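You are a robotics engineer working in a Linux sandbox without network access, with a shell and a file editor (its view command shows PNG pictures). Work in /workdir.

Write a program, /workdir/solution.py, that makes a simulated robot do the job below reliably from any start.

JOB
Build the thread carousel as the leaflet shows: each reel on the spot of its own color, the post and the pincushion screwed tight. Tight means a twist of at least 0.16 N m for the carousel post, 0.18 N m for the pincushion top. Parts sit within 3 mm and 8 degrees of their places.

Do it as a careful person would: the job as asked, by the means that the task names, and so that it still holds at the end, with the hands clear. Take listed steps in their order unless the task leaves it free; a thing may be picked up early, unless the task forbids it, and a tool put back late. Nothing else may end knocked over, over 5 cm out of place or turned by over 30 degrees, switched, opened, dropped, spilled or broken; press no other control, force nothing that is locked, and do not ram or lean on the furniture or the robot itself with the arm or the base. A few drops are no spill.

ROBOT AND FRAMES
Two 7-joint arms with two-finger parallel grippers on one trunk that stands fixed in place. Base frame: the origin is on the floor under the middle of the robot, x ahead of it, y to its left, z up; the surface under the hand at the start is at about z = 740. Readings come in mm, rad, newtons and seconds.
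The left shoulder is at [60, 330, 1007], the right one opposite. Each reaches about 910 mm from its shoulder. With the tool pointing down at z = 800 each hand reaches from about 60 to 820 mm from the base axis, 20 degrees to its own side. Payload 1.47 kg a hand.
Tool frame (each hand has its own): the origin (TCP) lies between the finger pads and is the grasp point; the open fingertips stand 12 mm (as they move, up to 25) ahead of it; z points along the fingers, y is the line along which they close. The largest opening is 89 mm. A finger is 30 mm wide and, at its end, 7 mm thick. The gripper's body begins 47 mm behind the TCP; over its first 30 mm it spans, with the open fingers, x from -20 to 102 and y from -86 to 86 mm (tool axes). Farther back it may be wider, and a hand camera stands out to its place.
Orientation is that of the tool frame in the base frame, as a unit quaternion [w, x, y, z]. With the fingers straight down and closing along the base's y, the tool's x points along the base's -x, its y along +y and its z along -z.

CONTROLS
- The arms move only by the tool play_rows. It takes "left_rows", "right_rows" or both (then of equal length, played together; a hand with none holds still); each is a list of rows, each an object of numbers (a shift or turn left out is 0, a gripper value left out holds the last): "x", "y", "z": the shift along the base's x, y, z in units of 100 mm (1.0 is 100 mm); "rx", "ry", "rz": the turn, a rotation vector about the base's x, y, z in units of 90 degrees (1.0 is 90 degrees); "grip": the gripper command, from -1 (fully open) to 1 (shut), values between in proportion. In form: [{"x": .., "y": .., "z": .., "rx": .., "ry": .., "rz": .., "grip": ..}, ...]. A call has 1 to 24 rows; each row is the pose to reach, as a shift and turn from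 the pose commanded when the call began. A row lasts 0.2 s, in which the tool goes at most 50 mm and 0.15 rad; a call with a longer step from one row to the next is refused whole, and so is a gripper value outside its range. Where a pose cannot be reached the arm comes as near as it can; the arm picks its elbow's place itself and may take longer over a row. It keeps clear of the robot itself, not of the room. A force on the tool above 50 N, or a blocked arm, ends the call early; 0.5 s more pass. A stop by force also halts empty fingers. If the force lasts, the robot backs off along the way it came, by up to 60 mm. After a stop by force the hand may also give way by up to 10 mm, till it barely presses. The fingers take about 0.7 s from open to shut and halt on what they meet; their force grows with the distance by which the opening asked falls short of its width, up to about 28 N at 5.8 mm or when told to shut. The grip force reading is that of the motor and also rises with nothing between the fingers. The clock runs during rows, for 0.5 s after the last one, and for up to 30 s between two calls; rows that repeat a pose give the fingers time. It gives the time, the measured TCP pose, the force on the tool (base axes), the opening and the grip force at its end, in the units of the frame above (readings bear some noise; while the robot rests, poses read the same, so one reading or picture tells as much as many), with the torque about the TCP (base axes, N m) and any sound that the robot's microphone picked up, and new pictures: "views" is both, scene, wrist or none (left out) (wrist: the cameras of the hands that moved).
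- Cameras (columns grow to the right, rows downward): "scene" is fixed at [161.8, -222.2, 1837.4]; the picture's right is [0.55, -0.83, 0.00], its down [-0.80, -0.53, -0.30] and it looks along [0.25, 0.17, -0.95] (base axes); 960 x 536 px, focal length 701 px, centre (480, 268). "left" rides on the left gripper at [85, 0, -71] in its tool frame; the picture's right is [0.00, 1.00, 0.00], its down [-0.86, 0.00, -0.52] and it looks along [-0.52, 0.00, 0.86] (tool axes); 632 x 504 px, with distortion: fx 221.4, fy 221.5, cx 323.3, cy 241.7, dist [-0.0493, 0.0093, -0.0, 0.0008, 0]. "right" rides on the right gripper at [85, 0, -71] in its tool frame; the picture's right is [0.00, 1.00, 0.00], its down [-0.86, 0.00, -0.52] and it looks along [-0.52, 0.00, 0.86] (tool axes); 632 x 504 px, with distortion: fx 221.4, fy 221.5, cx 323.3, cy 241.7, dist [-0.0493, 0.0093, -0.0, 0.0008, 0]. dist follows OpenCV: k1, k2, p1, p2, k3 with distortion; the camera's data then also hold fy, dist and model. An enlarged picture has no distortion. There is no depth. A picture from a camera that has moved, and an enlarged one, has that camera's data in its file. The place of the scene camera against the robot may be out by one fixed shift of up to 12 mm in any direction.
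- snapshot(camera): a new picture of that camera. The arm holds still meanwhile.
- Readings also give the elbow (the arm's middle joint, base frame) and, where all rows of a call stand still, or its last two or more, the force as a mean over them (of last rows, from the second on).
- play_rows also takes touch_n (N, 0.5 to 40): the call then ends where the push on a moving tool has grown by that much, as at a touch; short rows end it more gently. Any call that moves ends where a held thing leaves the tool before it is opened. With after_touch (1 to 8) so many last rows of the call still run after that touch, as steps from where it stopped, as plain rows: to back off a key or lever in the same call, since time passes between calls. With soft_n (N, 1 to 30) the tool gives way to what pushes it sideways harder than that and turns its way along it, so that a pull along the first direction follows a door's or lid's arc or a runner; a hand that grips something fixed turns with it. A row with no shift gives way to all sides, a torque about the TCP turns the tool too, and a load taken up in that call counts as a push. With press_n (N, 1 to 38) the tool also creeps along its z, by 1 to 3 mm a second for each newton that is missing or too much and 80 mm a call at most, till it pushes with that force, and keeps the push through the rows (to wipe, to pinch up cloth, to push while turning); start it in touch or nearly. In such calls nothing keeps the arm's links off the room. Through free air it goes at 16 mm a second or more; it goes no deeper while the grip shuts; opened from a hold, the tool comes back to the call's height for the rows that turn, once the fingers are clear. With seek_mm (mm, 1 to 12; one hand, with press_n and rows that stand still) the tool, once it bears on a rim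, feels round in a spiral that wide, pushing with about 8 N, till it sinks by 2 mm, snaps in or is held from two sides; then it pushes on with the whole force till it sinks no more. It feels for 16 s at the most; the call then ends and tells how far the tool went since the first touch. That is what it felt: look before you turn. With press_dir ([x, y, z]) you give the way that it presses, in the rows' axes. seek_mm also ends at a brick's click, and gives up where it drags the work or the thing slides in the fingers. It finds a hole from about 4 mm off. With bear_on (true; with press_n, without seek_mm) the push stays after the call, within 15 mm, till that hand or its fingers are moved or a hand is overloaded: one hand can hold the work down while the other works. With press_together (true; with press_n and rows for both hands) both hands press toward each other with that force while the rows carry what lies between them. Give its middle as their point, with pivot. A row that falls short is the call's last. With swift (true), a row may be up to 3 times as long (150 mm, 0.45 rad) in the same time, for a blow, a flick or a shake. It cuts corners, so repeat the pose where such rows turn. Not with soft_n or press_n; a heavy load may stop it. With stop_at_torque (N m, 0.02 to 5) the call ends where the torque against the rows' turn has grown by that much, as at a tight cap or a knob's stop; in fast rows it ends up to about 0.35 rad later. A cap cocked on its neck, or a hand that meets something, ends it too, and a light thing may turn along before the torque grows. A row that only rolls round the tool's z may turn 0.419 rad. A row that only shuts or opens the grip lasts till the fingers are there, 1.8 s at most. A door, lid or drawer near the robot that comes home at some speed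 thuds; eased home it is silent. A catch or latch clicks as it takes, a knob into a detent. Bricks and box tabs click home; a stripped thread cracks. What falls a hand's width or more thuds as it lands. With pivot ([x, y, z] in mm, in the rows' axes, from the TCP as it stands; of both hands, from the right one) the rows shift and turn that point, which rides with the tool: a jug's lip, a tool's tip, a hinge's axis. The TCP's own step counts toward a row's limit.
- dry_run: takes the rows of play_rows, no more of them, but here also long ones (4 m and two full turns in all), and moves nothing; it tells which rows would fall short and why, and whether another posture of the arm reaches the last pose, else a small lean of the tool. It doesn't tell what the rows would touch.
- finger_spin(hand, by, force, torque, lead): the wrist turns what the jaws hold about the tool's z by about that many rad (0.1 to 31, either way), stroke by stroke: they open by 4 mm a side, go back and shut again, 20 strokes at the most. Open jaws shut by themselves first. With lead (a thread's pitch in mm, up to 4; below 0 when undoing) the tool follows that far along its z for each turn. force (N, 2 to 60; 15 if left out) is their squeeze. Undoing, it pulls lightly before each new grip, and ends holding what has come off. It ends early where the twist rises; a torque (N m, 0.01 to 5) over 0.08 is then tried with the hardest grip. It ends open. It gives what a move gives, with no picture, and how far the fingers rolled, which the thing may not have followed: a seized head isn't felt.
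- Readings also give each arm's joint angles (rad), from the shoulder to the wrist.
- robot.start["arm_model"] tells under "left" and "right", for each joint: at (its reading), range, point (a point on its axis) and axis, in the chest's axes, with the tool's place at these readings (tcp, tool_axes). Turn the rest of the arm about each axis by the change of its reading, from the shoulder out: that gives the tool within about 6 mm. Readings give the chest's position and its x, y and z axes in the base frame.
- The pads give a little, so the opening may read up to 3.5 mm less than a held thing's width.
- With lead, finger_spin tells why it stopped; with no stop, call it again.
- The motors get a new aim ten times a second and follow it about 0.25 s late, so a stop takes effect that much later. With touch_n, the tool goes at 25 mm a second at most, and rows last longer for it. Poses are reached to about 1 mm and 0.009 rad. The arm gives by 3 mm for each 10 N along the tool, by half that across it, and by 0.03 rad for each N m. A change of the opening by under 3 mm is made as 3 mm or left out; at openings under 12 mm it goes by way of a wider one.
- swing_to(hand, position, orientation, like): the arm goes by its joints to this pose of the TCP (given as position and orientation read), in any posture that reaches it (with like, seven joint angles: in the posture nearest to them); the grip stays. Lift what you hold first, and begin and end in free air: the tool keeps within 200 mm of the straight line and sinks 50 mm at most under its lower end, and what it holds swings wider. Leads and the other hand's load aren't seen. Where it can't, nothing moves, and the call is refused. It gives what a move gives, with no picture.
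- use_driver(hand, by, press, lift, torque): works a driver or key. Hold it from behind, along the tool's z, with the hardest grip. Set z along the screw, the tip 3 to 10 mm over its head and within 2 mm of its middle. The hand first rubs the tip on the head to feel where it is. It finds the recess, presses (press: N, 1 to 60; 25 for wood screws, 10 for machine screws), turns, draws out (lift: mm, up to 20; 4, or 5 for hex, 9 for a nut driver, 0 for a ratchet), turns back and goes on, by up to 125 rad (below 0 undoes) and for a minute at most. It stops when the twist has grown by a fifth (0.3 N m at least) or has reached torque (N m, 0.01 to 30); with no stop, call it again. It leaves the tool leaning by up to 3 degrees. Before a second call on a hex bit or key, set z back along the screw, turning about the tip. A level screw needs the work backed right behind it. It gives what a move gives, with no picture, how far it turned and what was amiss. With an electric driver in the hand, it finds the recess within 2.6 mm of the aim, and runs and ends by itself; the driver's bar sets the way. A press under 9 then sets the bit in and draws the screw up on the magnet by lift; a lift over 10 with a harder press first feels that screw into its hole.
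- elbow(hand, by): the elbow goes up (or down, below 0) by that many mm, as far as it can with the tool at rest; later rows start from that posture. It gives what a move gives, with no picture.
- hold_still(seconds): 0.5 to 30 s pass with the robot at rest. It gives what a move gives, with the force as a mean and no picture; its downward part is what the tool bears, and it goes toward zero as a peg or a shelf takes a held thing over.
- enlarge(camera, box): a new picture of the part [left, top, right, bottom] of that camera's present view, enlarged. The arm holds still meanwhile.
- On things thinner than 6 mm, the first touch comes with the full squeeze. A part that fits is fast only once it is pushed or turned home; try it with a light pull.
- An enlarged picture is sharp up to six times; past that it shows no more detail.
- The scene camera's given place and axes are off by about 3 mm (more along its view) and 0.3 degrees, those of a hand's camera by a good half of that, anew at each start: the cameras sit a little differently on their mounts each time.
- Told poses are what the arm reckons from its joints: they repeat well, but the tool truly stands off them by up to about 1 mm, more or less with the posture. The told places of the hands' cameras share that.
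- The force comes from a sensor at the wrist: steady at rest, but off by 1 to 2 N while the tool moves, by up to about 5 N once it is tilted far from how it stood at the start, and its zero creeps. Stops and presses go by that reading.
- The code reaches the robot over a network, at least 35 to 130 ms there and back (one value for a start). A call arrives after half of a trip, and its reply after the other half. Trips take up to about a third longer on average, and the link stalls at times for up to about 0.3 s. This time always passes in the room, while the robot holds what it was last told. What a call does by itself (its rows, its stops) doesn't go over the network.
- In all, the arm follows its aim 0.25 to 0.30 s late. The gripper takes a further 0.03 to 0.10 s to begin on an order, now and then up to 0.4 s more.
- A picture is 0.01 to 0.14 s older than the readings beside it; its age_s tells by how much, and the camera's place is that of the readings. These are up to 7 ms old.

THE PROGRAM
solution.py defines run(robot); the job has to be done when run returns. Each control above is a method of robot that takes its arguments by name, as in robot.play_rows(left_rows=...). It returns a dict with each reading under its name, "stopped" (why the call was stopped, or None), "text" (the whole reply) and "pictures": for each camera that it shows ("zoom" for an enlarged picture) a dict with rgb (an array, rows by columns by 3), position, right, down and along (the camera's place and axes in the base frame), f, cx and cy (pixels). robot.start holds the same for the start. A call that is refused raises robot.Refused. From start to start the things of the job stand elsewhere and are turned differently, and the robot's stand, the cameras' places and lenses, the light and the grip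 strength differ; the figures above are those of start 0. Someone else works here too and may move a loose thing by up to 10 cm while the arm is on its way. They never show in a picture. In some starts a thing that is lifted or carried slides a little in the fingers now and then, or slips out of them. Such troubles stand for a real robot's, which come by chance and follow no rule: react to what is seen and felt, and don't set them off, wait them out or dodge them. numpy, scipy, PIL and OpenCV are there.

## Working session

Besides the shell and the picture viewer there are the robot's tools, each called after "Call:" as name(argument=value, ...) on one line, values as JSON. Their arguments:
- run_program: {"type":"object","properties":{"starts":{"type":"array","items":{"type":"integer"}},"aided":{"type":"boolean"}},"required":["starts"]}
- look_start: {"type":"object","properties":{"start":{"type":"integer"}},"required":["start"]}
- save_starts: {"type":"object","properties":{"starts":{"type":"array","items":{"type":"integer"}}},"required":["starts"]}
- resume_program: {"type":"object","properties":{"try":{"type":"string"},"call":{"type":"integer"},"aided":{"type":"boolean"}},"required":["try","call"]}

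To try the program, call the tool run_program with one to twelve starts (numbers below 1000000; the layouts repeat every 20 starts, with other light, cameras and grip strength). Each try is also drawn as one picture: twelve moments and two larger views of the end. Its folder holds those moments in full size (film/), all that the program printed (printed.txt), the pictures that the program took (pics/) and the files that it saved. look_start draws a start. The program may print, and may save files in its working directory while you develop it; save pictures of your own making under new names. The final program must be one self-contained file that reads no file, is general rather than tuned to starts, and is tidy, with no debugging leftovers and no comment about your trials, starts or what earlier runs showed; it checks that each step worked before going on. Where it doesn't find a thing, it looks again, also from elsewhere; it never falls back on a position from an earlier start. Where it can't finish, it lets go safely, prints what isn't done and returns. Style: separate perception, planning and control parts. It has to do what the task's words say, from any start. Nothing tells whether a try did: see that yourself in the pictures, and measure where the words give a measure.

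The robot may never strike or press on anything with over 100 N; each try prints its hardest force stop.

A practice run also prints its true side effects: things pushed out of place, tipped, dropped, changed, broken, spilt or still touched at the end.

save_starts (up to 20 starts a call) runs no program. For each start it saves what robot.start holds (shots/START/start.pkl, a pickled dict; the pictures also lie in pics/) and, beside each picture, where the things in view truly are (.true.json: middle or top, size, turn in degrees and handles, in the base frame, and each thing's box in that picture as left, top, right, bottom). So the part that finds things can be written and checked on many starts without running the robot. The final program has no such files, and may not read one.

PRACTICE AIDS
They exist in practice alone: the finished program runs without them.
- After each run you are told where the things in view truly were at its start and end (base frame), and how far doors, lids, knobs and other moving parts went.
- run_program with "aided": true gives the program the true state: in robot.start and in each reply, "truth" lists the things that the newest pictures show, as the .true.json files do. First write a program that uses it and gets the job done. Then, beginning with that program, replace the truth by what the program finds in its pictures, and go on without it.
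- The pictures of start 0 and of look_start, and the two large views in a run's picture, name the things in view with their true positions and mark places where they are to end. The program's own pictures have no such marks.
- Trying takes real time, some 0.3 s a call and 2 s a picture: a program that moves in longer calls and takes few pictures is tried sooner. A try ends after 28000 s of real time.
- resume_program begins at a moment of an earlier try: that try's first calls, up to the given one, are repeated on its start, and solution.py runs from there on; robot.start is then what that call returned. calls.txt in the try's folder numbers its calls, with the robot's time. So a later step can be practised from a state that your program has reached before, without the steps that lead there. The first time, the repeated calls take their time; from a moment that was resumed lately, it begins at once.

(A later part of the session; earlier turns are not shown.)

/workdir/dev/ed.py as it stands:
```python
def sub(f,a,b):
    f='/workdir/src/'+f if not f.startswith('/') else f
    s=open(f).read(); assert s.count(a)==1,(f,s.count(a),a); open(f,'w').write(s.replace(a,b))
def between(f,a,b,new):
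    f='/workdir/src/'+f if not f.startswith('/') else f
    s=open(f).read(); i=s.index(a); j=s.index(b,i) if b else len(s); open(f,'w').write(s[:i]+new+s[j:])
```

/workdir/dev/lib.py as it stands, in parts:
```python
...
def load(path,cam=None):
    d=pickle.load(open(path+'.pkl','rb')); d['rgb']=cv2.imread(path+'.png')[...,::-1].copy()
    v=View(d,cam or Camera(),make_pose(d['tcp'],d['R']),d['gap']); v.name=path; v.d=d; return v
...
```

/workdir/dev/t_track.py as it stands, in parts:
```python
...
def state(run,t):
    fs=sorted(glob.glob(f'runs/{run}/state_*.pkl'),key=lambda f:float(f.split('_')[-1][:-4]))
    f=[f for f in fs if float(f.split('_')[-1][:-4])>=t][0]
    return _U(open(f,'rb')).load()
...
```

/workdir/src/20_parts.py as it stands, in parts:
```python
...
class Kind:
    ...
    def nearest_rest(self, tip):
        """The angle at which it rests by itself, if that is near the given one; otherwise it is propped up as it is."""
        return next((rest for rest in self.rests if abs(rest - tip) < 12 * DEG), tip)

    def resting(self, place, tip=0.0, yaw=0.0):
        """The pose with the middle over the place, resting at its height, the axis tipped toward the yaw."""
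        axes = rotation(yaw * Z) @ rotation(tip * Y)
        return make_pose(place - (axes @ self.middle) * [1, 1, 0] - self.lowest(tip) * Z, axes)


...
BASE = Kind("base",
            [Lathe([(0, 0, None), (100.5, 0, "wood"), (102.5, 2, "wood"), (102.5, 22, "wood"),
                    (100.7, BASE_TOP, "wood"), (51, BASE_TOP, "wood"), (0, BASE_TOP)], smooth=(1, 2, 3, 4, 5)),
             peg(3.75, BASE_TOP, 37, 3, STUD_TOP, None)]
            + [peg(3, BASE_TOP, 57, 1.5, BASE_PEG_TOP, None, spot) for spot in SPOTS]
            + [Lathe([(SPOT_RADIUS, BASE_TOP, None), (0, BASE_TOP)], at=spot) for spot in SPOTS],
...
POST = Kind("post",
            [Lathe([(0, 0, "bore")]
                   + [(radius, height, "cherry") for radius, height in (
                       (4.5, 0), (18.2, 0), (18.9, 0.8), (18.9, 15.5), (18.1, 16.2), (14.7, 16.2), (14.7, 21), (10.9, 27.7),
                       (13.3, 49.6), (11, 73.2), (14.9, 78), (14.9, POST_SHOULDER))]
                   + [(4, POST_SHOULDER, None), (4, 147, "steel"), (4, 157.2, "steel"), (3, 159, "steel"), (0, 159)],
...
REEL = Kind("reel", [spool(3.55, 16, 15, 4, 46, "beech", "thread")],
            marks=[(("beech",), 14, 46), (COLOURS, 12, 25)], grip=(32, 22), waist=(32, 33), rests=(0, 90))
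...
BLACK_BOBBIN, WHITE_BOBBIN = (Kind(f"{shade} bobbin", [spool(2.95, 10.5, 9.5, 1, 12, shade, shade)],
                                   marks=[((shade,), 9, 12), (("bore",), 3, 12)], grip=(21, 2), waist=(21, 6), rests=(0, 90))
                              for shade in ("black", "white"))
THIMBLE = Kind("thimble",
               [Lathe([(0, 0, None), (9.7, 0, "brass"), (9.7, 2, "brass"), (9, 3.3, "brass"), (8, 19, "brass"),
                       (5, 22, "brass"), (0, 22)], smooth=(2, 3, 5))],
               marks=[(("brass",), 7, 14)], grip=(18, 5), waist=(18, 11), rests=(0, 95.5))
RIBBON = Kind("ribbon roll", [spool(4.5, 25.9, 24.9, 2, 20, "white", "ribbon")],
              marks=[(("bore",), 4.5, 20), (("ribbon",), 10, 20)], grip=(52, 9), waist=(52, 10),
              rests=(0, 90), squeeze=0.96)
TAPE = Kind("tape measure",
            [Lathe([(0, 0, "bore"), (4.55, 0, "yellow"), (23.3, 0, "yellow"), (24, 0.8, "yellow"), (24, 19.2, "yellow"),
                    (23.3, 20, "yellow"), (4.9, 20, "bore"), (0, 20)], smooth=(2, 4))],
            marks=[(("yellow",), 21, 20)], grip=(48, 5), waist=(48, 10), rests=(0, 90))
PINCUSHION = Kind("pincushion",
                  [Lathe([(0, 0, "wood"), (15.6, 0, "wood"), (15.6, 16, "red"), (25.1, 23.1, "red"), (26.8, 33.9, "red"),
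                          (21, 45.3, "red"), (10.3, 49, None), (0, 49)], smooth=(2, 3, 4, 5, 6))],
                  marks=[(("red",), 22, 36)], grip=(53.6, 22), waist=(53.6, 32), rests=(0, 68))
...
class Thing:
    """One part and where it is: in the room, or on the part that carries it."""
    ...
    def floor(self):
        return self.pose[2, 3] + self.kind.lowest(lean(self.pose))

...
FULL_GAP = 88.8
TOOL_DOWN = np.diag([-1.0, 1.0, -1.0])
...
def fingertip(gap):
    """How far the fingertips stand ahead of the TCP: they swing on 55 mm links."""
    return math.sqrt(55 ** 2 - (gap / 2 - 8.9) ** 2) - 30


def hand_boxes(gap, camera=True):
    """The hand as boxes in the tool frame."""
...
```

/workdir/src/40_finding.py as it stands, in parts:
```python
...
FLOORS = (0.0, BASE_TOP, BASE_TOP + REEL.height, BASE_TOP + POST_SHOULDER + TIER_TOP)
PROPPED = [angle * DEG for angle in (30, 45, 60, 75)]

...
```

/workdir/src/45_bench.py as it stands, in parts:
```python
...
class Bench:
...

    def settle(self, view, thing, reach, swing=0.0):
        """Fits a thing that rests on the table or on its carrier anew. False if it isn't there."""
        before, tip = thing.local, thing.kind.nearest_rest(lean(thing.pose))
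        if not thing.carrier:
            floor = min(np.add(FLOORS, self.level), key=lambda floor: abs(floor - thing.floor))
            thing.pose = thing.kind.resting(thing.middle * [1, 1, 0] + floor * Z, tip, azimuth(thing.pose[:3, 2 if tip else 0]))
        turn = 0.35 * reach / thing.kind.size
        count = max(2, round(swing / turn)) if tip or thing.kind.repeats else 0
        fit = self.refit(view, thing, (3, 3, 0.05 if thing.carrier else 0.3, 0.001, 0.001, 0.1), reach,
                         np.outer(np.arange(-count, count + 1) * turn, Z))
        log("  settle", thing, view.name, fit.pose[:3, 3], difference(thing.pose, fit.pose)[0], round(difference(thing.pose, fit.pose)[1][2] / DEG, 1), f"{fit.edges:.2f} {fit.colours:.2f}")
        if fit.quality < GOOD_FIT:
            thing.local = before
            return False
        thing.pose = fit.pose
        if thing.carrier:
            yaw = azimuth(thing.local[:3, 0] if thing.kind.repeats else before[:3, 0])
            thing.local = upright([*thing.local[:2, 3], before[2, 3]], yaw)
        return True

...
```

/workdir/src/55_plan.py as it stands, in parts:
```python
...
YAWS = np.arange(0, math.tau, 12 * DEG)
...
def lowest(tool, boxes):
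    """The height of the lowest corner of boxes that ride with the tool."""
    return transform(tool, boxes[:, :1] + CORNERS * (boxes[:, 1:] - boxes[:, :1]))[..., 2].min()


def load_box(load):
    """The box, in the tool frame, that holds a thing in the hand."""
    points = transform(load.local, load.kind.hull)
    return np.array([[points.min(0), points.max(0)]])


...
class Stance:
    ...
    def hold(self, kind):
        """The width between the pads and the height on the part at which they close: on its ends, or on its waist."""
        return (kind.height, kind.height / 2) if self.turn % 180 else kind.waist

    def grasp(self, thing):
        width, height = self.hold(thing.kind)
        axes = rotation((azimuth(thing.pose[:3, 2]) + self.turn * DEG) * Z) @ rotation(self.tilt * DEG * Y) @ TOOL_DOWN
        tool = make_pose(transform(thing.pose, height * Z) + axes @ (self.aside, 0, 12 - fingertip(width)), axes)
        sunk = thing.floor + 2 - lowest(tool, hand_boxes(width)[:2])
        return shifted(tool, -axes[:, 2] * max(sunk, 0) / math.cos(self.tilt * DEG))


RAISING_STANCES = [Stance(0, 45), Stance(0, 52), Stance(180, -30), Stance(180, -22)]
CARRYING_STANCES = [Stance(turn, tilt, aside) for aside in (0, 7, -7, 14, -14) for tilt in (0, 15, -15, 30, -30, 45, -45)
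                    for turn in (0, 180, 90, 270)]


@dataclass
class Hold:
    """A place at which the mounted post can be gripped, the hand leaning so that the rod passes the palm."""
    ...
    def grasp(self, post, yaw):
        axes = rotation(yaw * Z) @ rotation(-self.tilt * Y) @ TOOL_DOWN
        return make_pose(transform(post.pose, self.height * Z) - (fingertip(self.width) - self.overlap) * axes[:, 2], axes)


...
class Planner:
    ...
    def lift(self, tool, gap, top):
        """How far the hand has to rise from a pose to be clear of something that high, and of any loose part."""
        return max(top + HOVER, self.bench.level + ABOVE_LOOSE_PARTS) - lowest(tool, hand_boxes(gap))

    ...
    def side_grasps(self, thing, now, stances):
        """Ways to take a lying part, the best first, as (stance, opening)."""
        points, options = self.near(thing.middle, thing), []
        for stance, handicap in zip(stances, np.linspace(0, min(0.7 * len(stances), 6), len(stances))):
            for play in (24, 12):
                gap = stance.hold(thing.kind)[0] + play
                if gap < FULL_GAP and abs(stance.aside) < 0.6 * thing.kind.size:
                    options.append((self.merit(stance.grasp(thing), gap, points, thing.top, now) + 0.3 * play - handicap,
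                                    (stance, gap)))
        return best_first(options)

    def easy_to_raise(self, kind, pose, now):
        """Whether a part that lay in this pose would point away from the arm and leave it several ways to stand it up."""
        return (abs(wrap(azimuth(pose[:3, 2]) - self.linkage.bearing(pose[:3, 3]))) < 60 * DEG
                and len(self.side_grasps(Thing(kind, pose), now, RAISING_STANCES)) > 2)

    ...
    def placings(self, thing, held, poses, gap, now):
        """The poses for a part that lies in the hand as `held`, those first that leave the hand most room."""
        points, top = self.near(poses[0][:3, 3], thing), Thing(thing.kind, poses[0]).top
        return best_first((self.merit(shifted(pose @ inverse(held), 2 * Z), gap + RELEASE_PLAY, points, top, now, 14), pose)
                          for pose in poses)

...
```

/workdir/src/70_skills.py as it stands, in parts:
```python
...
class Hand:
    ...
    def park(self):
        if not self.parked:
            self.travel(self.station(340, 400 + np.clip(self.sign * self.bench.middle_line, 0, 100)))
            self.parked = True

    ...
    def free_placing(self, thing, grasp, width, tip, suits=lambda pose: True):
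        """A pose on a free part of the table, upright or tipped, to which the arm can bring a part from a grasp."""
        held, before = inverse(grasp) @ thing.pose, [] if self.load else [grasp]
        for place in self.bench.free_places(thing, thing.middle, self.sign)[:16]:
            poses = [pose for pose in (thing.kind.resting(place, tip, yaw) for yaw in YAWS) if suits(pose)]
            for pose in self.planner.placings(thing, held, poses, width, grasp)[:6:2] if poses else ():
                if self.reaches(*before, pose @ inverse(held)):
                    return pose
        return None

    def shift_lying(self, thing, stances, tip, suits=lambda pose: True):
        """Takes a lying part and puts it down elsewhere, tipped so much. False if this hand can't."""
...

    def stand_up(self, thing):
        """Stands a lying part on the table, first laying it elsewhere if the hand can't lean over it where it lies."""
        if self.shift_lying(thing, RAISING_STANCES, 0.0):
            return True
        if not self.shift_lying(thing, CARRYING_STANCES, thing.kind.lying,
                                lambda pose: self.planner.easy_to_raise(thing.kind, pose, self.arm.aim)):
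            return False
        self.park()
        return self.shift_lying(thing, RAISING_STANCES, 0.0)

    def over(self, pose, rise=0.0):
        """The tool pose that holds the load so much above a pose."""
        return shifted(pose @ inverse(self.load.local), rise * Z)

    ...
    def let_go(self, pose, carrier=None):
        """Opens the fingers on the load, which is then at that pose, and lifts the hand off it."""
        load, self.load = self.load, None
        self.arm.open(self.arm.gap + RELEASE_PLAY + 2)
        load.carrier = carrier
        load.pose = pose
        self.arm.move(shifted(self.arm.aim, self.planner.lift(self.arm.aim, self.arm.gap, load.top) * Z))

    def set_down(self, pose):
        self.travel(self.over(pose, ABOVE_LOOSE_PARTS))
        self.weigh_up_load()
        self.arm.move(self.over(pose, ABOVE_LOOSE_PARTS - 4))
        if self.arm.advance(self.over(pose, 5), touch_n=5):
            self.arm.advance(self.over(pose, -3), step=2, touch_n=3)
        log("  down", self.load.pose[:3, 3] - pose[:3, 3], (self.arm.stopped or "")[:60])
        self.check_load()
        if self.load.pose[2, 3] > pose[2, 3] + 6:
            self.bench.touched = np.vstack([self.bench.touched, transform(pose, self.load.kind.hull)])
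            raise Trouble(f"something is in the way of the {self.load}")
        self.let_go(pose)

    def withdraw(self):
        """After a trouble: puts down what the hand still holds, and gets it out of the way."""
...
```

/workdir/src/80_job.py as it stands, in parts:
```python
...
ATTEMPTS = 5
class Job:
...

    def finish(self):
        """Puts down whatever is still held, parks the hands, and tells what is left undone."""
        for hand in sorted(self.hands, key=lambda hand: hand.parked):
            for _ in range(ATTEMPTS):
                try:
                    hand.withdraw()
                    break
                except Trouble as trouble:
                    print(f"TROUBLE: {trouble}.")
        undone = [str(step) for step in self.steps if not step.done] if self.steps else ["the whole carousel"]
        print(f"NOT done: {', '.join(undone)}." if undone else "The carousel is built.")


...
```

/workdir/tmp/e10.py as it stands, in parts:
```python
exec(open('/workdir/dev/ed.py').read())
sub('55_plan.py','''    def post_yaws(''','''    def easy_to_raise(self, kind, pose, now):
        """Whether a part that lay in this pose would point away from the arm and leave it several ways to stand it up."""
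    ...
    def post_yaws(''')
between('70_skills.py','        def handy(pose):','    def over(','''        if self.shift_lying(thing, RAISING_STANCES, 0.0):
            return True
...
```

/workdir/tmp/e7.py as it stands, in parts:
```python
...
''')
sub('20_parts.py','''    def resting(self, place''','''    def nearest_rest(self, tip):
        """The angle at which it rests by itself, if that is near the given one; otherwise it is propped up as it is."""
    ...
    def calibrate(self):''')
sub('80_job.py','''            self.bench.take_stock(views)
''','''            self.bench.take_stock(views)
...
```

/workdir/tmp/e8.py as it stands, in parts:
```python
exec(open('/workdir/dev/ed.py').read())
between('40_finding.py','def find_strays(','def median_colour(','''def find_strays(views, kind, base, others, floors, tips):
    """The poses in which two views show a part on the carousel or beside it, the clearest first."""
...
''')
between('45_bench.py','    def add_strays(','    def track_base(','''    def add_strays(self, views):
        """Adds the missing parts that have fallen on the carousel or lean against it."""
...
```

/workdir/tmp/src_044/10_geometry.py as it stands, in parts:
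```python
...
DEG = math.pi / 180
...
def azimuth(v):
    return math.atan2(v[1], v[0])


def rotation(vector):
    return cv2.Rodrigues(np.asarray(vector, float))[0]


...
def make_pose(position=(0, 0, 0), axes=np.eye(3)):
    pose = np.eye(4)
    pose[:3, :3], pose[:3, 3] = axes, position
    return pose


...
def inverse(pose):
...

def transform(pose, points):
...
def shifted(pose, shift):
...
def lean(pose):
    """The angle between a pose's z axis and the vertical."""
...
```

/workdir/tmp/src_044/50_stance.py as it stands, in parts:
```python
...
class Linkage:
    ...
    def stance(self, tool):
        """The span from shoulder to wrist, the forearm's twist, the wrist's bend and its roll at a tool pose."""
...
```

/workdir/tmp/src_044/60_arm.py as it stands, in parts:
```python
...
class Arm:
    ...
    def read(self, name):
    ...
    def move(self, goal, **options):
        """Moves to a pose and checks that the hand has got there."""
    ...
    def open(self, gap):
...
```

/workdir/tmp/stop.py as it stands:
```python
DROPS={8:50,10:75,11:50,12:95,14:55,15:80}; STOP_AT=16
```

Call:
resume_program(try="048_start25", call=675, aided=true)

```text
start 25: the program ran to its end; ended at 1638 s after 442 calls; force stops 0; side effects: car bobbin2 is still touched; picture: runs/049_start25/film.png
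truly, at the start (base frame, mm): quilting thread reel middle [602.0, 272.0, 763.0], turned -132.0 degrees; quilting thread reel middle [543.0, 122.0, 763.0], turned -69.0 degrees; quilting thread reel middle [263.0, 258.0, 763.0], turned -85.0 degrees; quilting thread reel middle [340.0, 129.0, 763.0], turned -130.0 degrees; quilting thread reel middle [606.0, 74.0, 763.0], turned 101.0 degrees; quilting thread reel middle [350.0, 281.0, 763.0], turned -60.0 degrees; quilting thread reel middle [251.0, 148.0, 763.0], turned 88.0 degrees; quilting thread reel middle [567.0, -2.0, 763.0], turned 167.0 degrees; upper tier middle [559.0, -484.0, 751.0], turned 34.0 degrees; brass thimble middle [402.0, 114.0, 751.0], turned -81.0 degrees; wound bobbin middle [242.0, -99.0, 746.0], turned -2.0 degrees; wound bobbin middle [531.0, -209.0, 746.0], turned 74.0 degrees; brass thimble middle [278.0, -141.0, 751.0], turned 140.0 degrees; wound bobbin middle [240.0, -471.0, 746.0], turned 20.0 degrees; wound bobbin middle [261.0, -296.0, 746.0], turned 5.0 degrees; ribbon roll middle [336.0, -204.0, 750.0], turned 80.0 degrees
truly, at the end (base frame, mm): quilting thread reel middle [351.0, -50.0, 787.0], turned 103.0 degrees; quilting thread reel middle [372.0, -102.0, 787.0], turned -28.0 degrees; quilting thread reel middle [424.0, -124.0, 787.0], turned 79.0 degrees; quilting thread reel middle [477.0, -103.0, 787.0], turned -109.0 degrees; quilting thread reel middle [499.0, -50.0, 787.0], turned 148.0 degrees; quilting thread reel middle [477.0, 2.0, 787.0], turned -48.0 degrees; quilting thread reel middle [425.0, 23.0, 787.0], turned 150.0 degrees; quilting thread reel middle [372.0, 2.0, 787.0], turned -89.0 degrees; upper tier middle [424.0, -51.0, 860.0], turned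 90.0 degrees; brass thimble middle [402.0, 114.0, 751.0], turned -81.0 degrees; wound bobbin middle [242.0, -99.0, 746.0], turned -2.0 degrees; wound bobbin middle [540.0, -464.0, 754.0], turned 175.0 degrees; brass thimble middle [278.0, -141.0, 751.0], turned 140.0 degrees; wound bobbin middle [240.0, -471.0, 746.0], turned 20.0 degrees; wound bobbin middle [402.0, -12.0, 862.0], turned 61.0 degrees; ribbon roll middle [336.0, -204.0, 750.0], turned 80.0 degrees
```

```bash
cd /workdir && grep -E "^STEP|DROP|TROUBLE|strays|^stock|^\[\(|^ pick|shift lying|Giving|NOT|Error|!" runs/049_start25/printed.txt | cut -c1-230; python - <<'E'
import re
L=open('/workdir/runs/049_start25/printed.txt').read()
i=L.index('STEP 11'); print("\n".join(l[:170] for l in L[i:i+5500].split("\n") if 'elbow' not in l and '->' not in l)[:3800])
E
```

```text
STEP 7 pink reel t=1014.4
 shift lying pink reel right Stance(turn=180, tilt=30, aside=7) 56 [ 562.89 -156.87  756.  ] 1.5707963267948966
 shift lying pink reel right Stance(turn=180, tilt=-22, aside=0.0) 56 [ 570. -135.  740.] 0.0
 pick pink reel right 312 0 54
STEP 8 purple reel t=1094.0
 pick purple reel left 36 0 54
DROP at 79 height 832
TROUBLE: dev drop.
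stock [] v013
[('purple reel', [497.0, 144.0, 755.0], 90, 0.61)]
STEP 8 purple reel t=1137.8
 shift lying purple reel left Stance(turn=180, tilt=-22, aside=0.0) 56 [495. 150. 740.] 0.0
 pick purple reel left 48 0 54
STEP 9 upper tier t=1229.5
 pick upper tier right 276 0 52
STEP 10 black bobbin t=1258.2
 pick black bobbin right 264 -14 43
DROP at 75 height 898
   ! 1274.5 {'heard': 'thud'}
TROUBLE: dev drop.
stock [] v049
[('black bobbin', [312.0, -155.0, 746.0], 0, 0.75)]
STEP 10 black bobbin t=1301.6
 pick black bobbin right 324 -14 43
STEP 11 black bobbin t=1355.4
 pick black bobbin right 252 0 43
DROP at 54 height 899
   ! 1370.5 {'heard': 'thud'}
TROUBLE: dev drop.
stock [] v077
[('black bobbin', [658.0, -250.0, 750.0], 90, 0.62)]
STEP 11 black bobbin t=1395.5
 shift lying black bobbin right Stance(turn=180, tilt=30, aside=0) 45 [ 594.13 -253.75  750.5 ] 1.5707963267948966
 shift lying black bobbin right Stance(turn=180, tilt=-30, aside=0.0) 45 [ 600. -255.  740.] 0.0
TROUBLE: something is in the way of the black bobbin.
stock [] v104
STEP 11 black bobbin t=1527.4
 shift lying black bobbin right Stance(turn=180, tilt=-30, aside=0.0) 45 [ 600. -255.  740.] 0.0
TROUBLE: something is in the way of the black bobbin.
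TROUBLE: something is in the way of the black bobbin.
TROUBLE: something is in the way of the black bobbin.
TROUBLE: something is in the way of the black bobbin.
TROUBLE: something is in the way of the black bobbin.
TROUBLE: something is in the way of the black bobbin.
TROUBLE: something is in the way of the black bobbin.
TROUBLE: something is in the way of the black bobbin.
NOT done: black bobbin, white bobbin, white bobbin, thimble, thimble, ribbon roll, tape measure, pincushion.
STEP 11 black bobbin t=1355.4
 pick black bobbin right 252 0 43
  settle black bobbin v075 [ 531.32 -210.15  739.83] [ 0.07 -0.45 -0.17] 0.0 0.94 0.80
  grip 20.1 [-1.3, -0.5, -0.3] 27.9 [0.133, 0.387, 0.115, 2.18, -0.082, 0.576, -0.955]
  held v076 [-0.03  0.1  -0.09] 0.78 0.90
DROP at 54 height 899
   ! 1370.5 {'heard': 'thud'}
TROUBLE: dev drop.
  base [(0.08, 0.71, [0.0, 0.7], 0.4), (0.0, 0.58, [-0.1, 0.7], -179.5), (0.08, 0.78, [-0.2, 0.1], 0.0), (0.0, 0.78, [-0.2, 0.1], 0.0), (0.08, 0.68, [-0.0, 0.5], 0.0), (0
stock [] v077
[('black bobbin', [658.0, -250.0, 750.0], 90, 0.62)]
STEP 11 black bobbin t=1395.5
 shift lying black bobbin right Stance(turn=180, tilt=30, aside=0) 45 [ 594.13 -253.75  750.5 ] 1.5707963267948966
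  settle black bobbin v097 [ 653.42 -254.46  750.35] [ 0.17 -0.3  -0.15] 0.1 0.83 0.96
  grip 20.7 [0.7, 0.2, -0.2] 28.2 [-0.215, 0.572, 0.36, 2.059, 0.78, 0.15, -1.375]
  held v098 [0.17 0.11 0.12] 0.84 0.59
  held v099 [ 0.32 -0.13  0.21] 0.86 0.65
  down [ 0.19  0.21 -0.49] stopped in row 6 (right hand): the force on the tool changed
 shift lying black bobbin right Stance(turn=180, tilt=-30, aside=0.0) 45 [ 600. -255.  740.] 0.0
  settle black bobbin v100 [ 593.85 -253.56  750.29] [-0.28  0.19 -0.21] -0.0 0.88 0.95
  grip 20.7 [-1.3, 0.1, -0.1] 28.1 [0.093, 0.976, -0.038, 1.124, 0.168, 1.552, 0.225]
  held v101 [0.35 0.19 0.13] 0.86 0.83
  held v102 [-0.64 -0.33 -0.32] 0.88 0.97
  down [-0.05  0.1   8.54] stopped in row 3 (right hand): the force on the tool changed
TROUBLE: something is in the way of the black bobbin.
  held v103 [0.61 0.67 0.06] 0.85 0.88
  down [ 0.32 -0.49 -0.14] stopped in row 5 (right hand): the force on the tool changed
  base [(0.08, 0.7, [0.1, 0.2], 0.3), (0.0, 0.59, [0.1, 0.1], -179.5), (0.08, 0.77, [0.2, 0.2], -0.0), (0.0, 0.77, [0.2, 0.2], -0.0), (0.08, 0.69, [-0.1, 0.2], -0.0), (0.
stock [] v104
[]
STEP 11 black bobbin t=1527.4
 shift lying black bobbin right Stance(turn=180, tilt=-30, aside=0.0) 45 [ 600. -255.  740.] 0.0
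  settle black bobbin v124 [ 594.29 -253.2   750.06] [ 0.63 -0.03 -0.44] 0.0 0.88 0.98
  grip 20.7 [-1.6, 0.1, -0.2] 28.3 [0.087, 0.981, -0.028, 1.115, 0.157, 1.555, 0.232]
  held v125 [-0.72  0.23  0.01] 0.89 0.85
  held v126 [-0.08 -0.11  0.35] 0.87 0.96
  down [0.13 0.06 7.64] stopped in row 3 (right hand): the force on the tool changed
TROUBLE: something is in the way of the black bobbin.
  held v127 [-0.26 -0.2  -0.3 ] 0.90 0.96
  down [-0.04  0.21  7.28] stopped in row 3 (right hand): the force on the tool changed
TROUBLE: something is in the way of the black bobbin.
  held v128 [ 0.18 -0.16 -0.1 ] 0.84 0.96
  down [0.2  0.54 7.44] stopped in row 3 (right hand): the force on the tool changed
TROUBLE: something is in the way of the black bobbin.
  held v129 [0.26 0.14 0.6 ] 0.86 0.94
  down [-0.42 -0.35  7.55] stopped in row 3 (right hand): the force on the tool changed
TROUBLE: something is in the way of the black bobbin.
  held v130 [-0.08  0.13 -0.19] 0.87 0.92
  down [ 0.58 -0.11  7.73] stopped in row 3 (right hand): the force on the tool changed
TROUBLE: something is in the way of the black bobbin.
  held v131 [-0.05  0.01 -0.26] 0.88 0.94
  down [0.22 0.34 7.82] stopped in row 3 (right hand): the force on the tool changed
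TROUBLE: something is in the way of the black bobbin.
  held v132 [-0.23 -0.28  0.07] 0.91 0.93
  down [-0.59 -0.17  7.49] stopped in row 3 (right hand): the force on the tool changed
TROUBLE: something is in the way of the black bobbin.
  held v133 [0.36 0.17 0.05] 0.90 0.92
  down [0.22 0.56 7.67] stopped in row 3 (right hand): the force on the tool changed
TROUBLE: something is in the way of the black bobbin.
NOT done: black bobbin, white bobbin, white bobbin, thimble, thimble, ribbon roll, tape measure, pincushion.
Traceback (mo
```

```bash
cd /workdir && grep -A14 "^Traceback" runs/049_start25/printed.txt | cut -c1-150 | head -20; cat > tmp/e11.py <<'E'
exec(open('/workdir/dev/ed.py').read())
between('55_plan.py','    def grasp(self, thing):\n        width, height = self.hold','RAISING_STANCES','''    def grasp(self, thing):
        """The tool pose, drawn back as far as the fingertips need to stay off what the part lies on."""
        width, height = self.hold(thing.kind)
        axes = rotation((azimuth(thing.pose[:3, 2]) + self.turn * DEG) * Z) @ rotation(self.tilt * DEG * Y) @ TOOL_DOWN
        tool = make_pose(transform(thing.pose, height * Z) + axes @ (self.aside, 0, 12 - fingertip(width)), axes)
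        return shifted(tool, -axes[:, 2] * sunk(tool, width, thing.floor) / math.cos(self.tilt * DEG))

    def suits(self, thing):
        """Whether the pads get a fair hold on the part."""
        width, height = self.hold(thing.kind)
        held = transform(inverse(self.grasp(thing)) @ thing.pose, height * Z)
        return abs(held[0]) < 0.6 * thing.kind.size and held[2] < fingertip(width) + 1.5


''')
sub('55_plan.py','''def load_box(load):''','''def sunk(tool, gap, floor):
    """How far the hand has to rise from a pose to keep its fingertips off a floor."""
    return max(floor + 2 - lowest(tool, hand_boxes(gap)[:2]), 0)


def load_box(load):''')
sub('55_plan.py','if gap < FULL_GAP and abs(stance.aside) < 0.6 * thing.kind.size:','if gap < FULL_GAP and stance.suits(thing):')
sub('70_skills.py','''            poses = [pose for pose in (thing.kind.resting(place, tip, yaw) for yaw in YAWS) if suits(pose)]
''','''            poses = [shifted(pose, sunk(pose @ inverse(held), width, self.bench.level) * Z)
                     for pose in (thing.kind.resting(place, tip, yaw) for yaw in YAWS) if suits(pose)]
''')
E
python tmp/e11.py; cat > tmp/st6.py <<'E'
exec(open('/workdir/dev/t_track.py').read().split("if __name__")[0])
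log=lambda *a:None
job=state('045_start25',332); b=job.bench; h=job.hands[1]
b.things=[t for t in b.things if t.carrier or t.kind is BASE]
for K in (REEL,BLACK_BOBBIN,THIMBLE,TAPE,RIBBON,PINCUSHION,POST):
    t=Thing(K,K.resting(np.array([450,-330,740.]),K.lying,0.1))
    out=[]
    for s,g in h.planner.side_grasps(t,h.arm.aim,RAISING_STANCES):
        if g<s.hold(K)[0]+20: continue
        held=inverse(s.grasp(t))@t.pose; w=s.hold(K)[0]
        poses=[shifted(p,sunk(p@inverse(held),w,740)*Z) for p in (K.resting(np.array([450,-330,740.]),0,y) for y in YAWS)]
        pl=h.planner.placings(t,held,poses,w,s.grasp(t))
        out.append((s.turn,s.tilt,len(pl),round(float(poses[0][2,3]-740),1),round(float(transform(held,s.hold(K)[1]*Z)[2]-fingertip(w)),1)))
    print(K.name,out,len(h.planner.side_grasps(t,h.arm.aim,CARRYING_STANCES)))
E
python tmp/st6.py
```

```text
Traceback (most recent call last):
  File "solution.py", line 2223, in run
    try: job.build()
         ~~~~~~~~~^^
  File "solution.py", line 2096, in build
    self.persist(partial(self.do, step))
    ~~~~~~~~~~~~^^^^^^^^^^^^^^^^^^^^^^^^
  File "solution.py", line 2022, in persist
    raise Trouble(f"{ATTEMPTS} attempts have failed")
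<run_path>.Trouble: 5 attempts have failed

                                                                                                                                                      
reel [(180, -30, 4, 0.0, -7.5), (180, -22, 0, 0.0, -9.0)] 144
black bobbin [(180, -30, 3, 9.6, -1.2), (180, -22, 0, 11.1, -3.1)] 76
thimble [(180, -30, 0, 4.3, 0.8), (180, -22, 0, 5.7, -1.3)] 76
tape measure [(180, -30, 1, 11.0, -12.0), (180, -22, 0, 10.4, -12.0)] 156
ribbon roll [(180, -30, 1, 11.0, -12.0), (180, -22, 0, 10.4, -12.0)] 158
pincushion [(180, -30, 12, 0.0, -12.0), (180, -22, 12, 0.0, -12.0)] 152
post [(180, -30, 6, 0.0, -8.6), (180, -22, 2, 0.0, -10.1)] 40
```

```bash
cd /workdir && cat > tmp/e12.py <<'E'
exec(open('/workdir/dev/ed.py').read())
sub('20_parts.py','< 12 * DEG), tip)','< 18 * DEG), tip)')
sub('40_finding.py','(30, 45, 60, 75)','(30, 45, 60)')
between('70_skills.py','    def stand_up(','    def over(','''    def raise_lying(self, thing):
        """Raises a lying part upright, or else so far that it rights itself."""
        return any(self.shift_lying(thing, RAISING_STANCES, tip) for tip in (0.0, 15 * DEG))

    def stand_up(self, thing):
        """Stands a lying part on the table, first laying it elsewhere if the hand can't lean over it where it lies."""
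        if self.raise_lying(thing):
            return True
        if not self.shift_lying(thing, CARRYING_STANCES, thing.kind.lying,
                                lambda pose: self.planner.easy_to_raise(thing.kind, pose, self.arm.aim)):
            return False
        self.park()
        return self.raise_lying(thing)

''')
between('45_bench.py','    def settle(self','        turn = 0.35 * reach','''    def lay(self, thing):
        """Lets a loose thing come to rest on the table or on the level of the carousel that is nearest to it."""
        tip = thing.kind.nearest_rest(lean(thing.pose))
        floor = min(np.add(FLOORS, self.level), key=lambda floor: abs(floor - thing.floor))
        thing.pose = thing.kind.resting(thing.middle * [1, 1, 0] + floor * Z, tip, azimuth(thing.pose[:3, 2 if tip else 0]))

    def settle(self, view, thing, reach, swing=0.0):
        """Fits a thing that rests on the table or on its carrier anew. False if it isn't there."""
        before = thing.local
        if not thing.carrier:
            self.lay(thing)
''')
sub('45_bench.py','if tip or thing.kind.repeats else 0','if thing.kind.repeats or not thing.standing else 0')
sub('45_bench.py','floor = min(np.add(FLOORS, self.level), key=lambda floor: abs(floor - thing.floor))','floor = self.level + max(floor for floor in FLOORS if floor <= max(thing.floor - self.level + 8, 0))')
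sub('45_bench.py','on the level of the carousel that is nearest to it.','on the level of the carousel that is under it.')
sub('70_skills.py','''        self.let_go(pose)

''','''        self.let_go(pose)

''')
sub('70_skills.py','''        load.pose = pose
        self.arm.move(shifted(self.arm.aim, self.planner.lift(self.arm.aim, self.arm.gap, load.top) * Z))
''','''        load.pose = pose
        self.arm.move(shifted(self.arm.aim, self.planner.lift(self.arm.aim, self.arm.gap, load.top) * Z))
        if not carrier:
            self.bench.lay(load)
''')
between('80_job.py','    def finish(self):','        undone =','''    def finish(self):
        """Puts down whatever is still held, parks the hands, and tells what is left undone."""
        for hand in sorted(self.hands, key=lambda hand: hand.parked):
            for attempt in range(1, ATTEMPTS + 1):
                try:
                    if hand.load and attempt == ATTEMPTS:
                        hand.let_go(hand.load.pose)
                    hand.withdraw()
                    break
                except Trouble as trouble:
                    print(f"TROUBLE: {trouble}.")
''')
E
python tmp/e12.py; sed -i 's/K.resting(np.array(\[450,-330,740.\]),0,y)/K.resting(np.array([450,-330,740.]),15*DEG,y)/' tmp/st6.py; python tmp/st6.py;  echo "DROPS={12:95,13:45,14:55,15:80,16:100,17:110,18:130}" > tmp/stop.py; dev/resume.sh 049_start25 1395.5 tmp/stop.py tmp/drop2.py
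```

```text
reel [(180, -30, 12, 4.1, -7.5), (180, -22, 10, 4.1, -9.0)] 144
black bobbin [(180, -30, 12, 7.6, -1.2), (180, -22, 6, 10.1, -3.1)] 76
thimble [(180, -30, 10, 2.5, 0.8), (180, -22, 4, 4.8, -1.3)] 76
tape measure [(180, -30, 12, 11.4, -12.0), (180, -22, 6, 11.5, -12.0)] 156
ribbon roll [(180, -30, 12, 11.4, -12.0), (180, -22, 6, 11.5, -12.0)] 158
pincushion [(180, -30, 22, 4.0, -12.0), (180, -22, 16, 4.0, -12.0)] 152
post [(180, -30, 12, 4.7, -8.6), (180, -22, 10, 4.7, -10.1)] 40
960 1395.5 s play_rows
2256 solution.py
```

Call:
resume_program(try="049_start25", call=960, aided=true)

```text
start 25: the program ran to its end; ended at 2438 s after 834 calls; force stops 0; side effects: none; picture: runs/050_start25/film.png
truly, at the start (base frame, mm): quilting thread reel middle [602.0, 272.0, 763.0], turned -132.0 degrees; quilting thread reel middle [543.0, 122.0, 763.0], turned -69.0 degrees; quilting thread reel middle [263.0, 258.0, 763.0], turned -85.0 degrees; quilting thread reel middle [340.0, 129.0, 763.0], turned -130.0 degrees; quilting thread reel middle [606.0, 74.0, 763.0], turned 101.0 degrees; quilting thread reel middle [350.0, 281.0, 763.0], turned -60.0 degrees; quilting thread reel middle [251.0, 148.0, 763.0], turned 88.0 degrees; quilting thread reel middle [567.0, -2.0, 763.0], turned 167.0 degrees; upper tier middle [559.0, -484.0, 751.0], turned 34.0 degrees; brass thimble middle [402.0, 114.0, 751.0], turned -81.0 degrees; wound bobbin middle [242.0, -99.0, 746.0], turned -2.0 degrees; wound bobbin middle [531.0, -209.0, 746.0], turned 74.0 degrees; brass thimble middle [278.0, -141.0, 751.0], turned 140.0 degrees; wound bobbin middle [240.0, -471.0, 746.0], turned 20.0 degrees; wound bobbin middle [261.0, -296.0,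 746.0], turned 5.0 degrees; ribbon roll middle [336.0, -204.0, 750.0], turned 80.0 degrees
truly, at the end (base frame, mm): quilting thread reel middle [351.0, -50.0, 787.0], turned 103.0 degrees; quilting thread reel middle [372.0, -102.0, 787.0], turned -28.0 degrees; quilting thread reel middle [424.0, -124.0, 787.0], turned 79.0 degrees; quilting thread reel middle [477.0, -103.0, 787.0], turned -109.0 degrees; quilting thread reel middle [499.0, -50.0, 787.0], turned 148.0 degrees; quilting thread reel middle [477.0, 2.0, 787.0], turned -48.0 degrees; quilting thread reel middle [425.0, 23.0, 787.0], turned 150.0 degrees; quilting thread reel middle [372.0, 2.0, 787.0], turned -89.0 degrees; upper tier middle [425.0, -50.0, 860.0], turned 86.0 degrees; brass thimble middle [495.0, -190.0, 749.0], turned 151.0 degrees; wound bobbin middle [401.0, -88.0, 862.0], turned 36.0 degrees; wound bobbin middle [444.0, -91.0, 862.0], turned -106.0 degrees; brass thimble middle [467.0, -53.0, 867.0], turned 91.0 degrees; wound bobbin middle [450.0, -14.0, 862.0], turned 86.0 degrees; wound bobbin middle [406.0, -10.0, 862.0], turned 56.0 degrees; ribbon roll middle [336.0, -204.0, 750.0], turned 80.0 degrees
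```

```bash
cd /workdir; grep -E "^STEP|DROP|TROUBLE|strays|^stock|^\[\(|^ pick|shift lying|Giving|NOT|Error|!|  down" runs/050_start25/printed.txt | cut -c1-200
```

```text
STEP 11 black bobbin t=1395.5
 shift lying black bobbin right Stance(turn=180, tilt=30, aside=0) 45 [ 594.13 -253.75  750.5 ] 1.5707963267948966
  down [ 0.34 -0.38 -0.53] stopped in row 4 (right hand): the force on the tool changed
 shift lying black bobbin right Stance(turn=180, tilt=-30, aside=0.0) 45 [ 600.   -255.    749.57] 0.0
  down [ 0.06  0.18 -0.99] stopped in row 6 (right hand): the force on the tool changed
 pick black bobbin right 300 0 43
STEP 12 white bobbin t=1483.7
 pick white bobbin right 348 0 43
DROP at 94 height 882
   ! 1497.6 {'heard': 'thud'}
TROUBLE: dev drop.
stock [] v014
[('white bobbin', [207.0, -70.0, 746.0], 0, 0.61)]
STEP 12 white bobbin t=1522.1
 pick white bobbin right 192 0 43
STEP 13 white bobbin t=1569.2
 pick white bobbin right 288 0 43
DROP at 55 height 899
   ! 1583.9 {'heard': 'thud'}
TROUBLE: dev drop.
  strays white bobbin [(0.15, [421.0, 11.0, 866.0], 90)]
  strays white bobbin []
stock ['white bobbin'] v042
stock [] v065
[('white bobbin', [770.0, -221.0, 750.0], 90, 0.49)]
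STEP 13 white bobbin t=1701.3
TROUBLE: neither hand can stand the white bobbin up.
stock [] v085
[('white bobbin', [423.0, -559.0, 750.0], 90, 0.47)]
STEP 13 white bobbin t=1756.8
 shift lying white bobbin right Stance(turn=180, tilt=-30, aside=0.0) 45 [ 540.   -435.    749.57] 0.0
  down [-0.22 -0.03 -1.81] stopped in row 5 (right hand): the force on the tool changed
 pick white bobbin right 288 0 43
STEP 14 thimble t=1835.7
 pick thimble left 48 0 40
DROP at 55 height 910
TROUBLE: dev drop.
stock [] v116
[('thimble', [589.0, -63.0, 749.0], 95, 0.73)]
STEP 14 thimble t=1877.6
 pick thimble right 264 0 40
STEP 15 thimble t=1931.9
 shift lying thimble right Stance(turn=0, tilt=15, aside=0) 42 [ 581.62 -130.41  749.86] 1.6667894356545847
  down [0.5  0.68 0.12] stopped in row 6 (right hand): the force on the tool changed
 shift lying thimble right Stance(turn=180, tilt=-30, aside=0.0) 42 [ 585.   -120.    744.31] 0.0
  down [ 0.72 -0.06 -1.94] 
 pick thimble right 300 0 40
DROP at 78 height 883
TROUBLE: dev drop.
stock [] v150
[('thimble', [638.0, -23.0, 751.0], 0, 0.5)]
STEP 15 thimble t=2035.2
 pick thimble right 180 26 40
TROUBLE: the thimble sticks 19 mm above its seat.
  down [-0.07 -0.09 -0.34] stopped in row 6 (right hand): the force on the tool changed
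stock [] v185
STEP 15 thimble t=2137.5
 pick thimble right 252 0 40
TROUBLE: the thimble sticks 11 mm above its seat.
  down [ 0.12 -0.38 -0.08] stopped in row 6 (right hand): the force on the tool changed
stock [] v220
STEP 15 thimble t=2242.3
 pick thimble right 252 0 40
TROUBLE: the thimble sticks 9 mm above its seat.
  down [-0.12  0.22 -2.23] stopped in row 5 (right hand): the force on the tool changed
stock [] v255
STEP 15 thimble t=2353.0
 pick thimble right 252 0 40
TROUBLE: the thimble sticks 11 mm above its seat.
  down [ 0.28 -0.3  -1.12] stopped in row 6 (right hand): the force on the tool changed
NOT done: thimble, ribbon roll, tape measure, pincushion.
```

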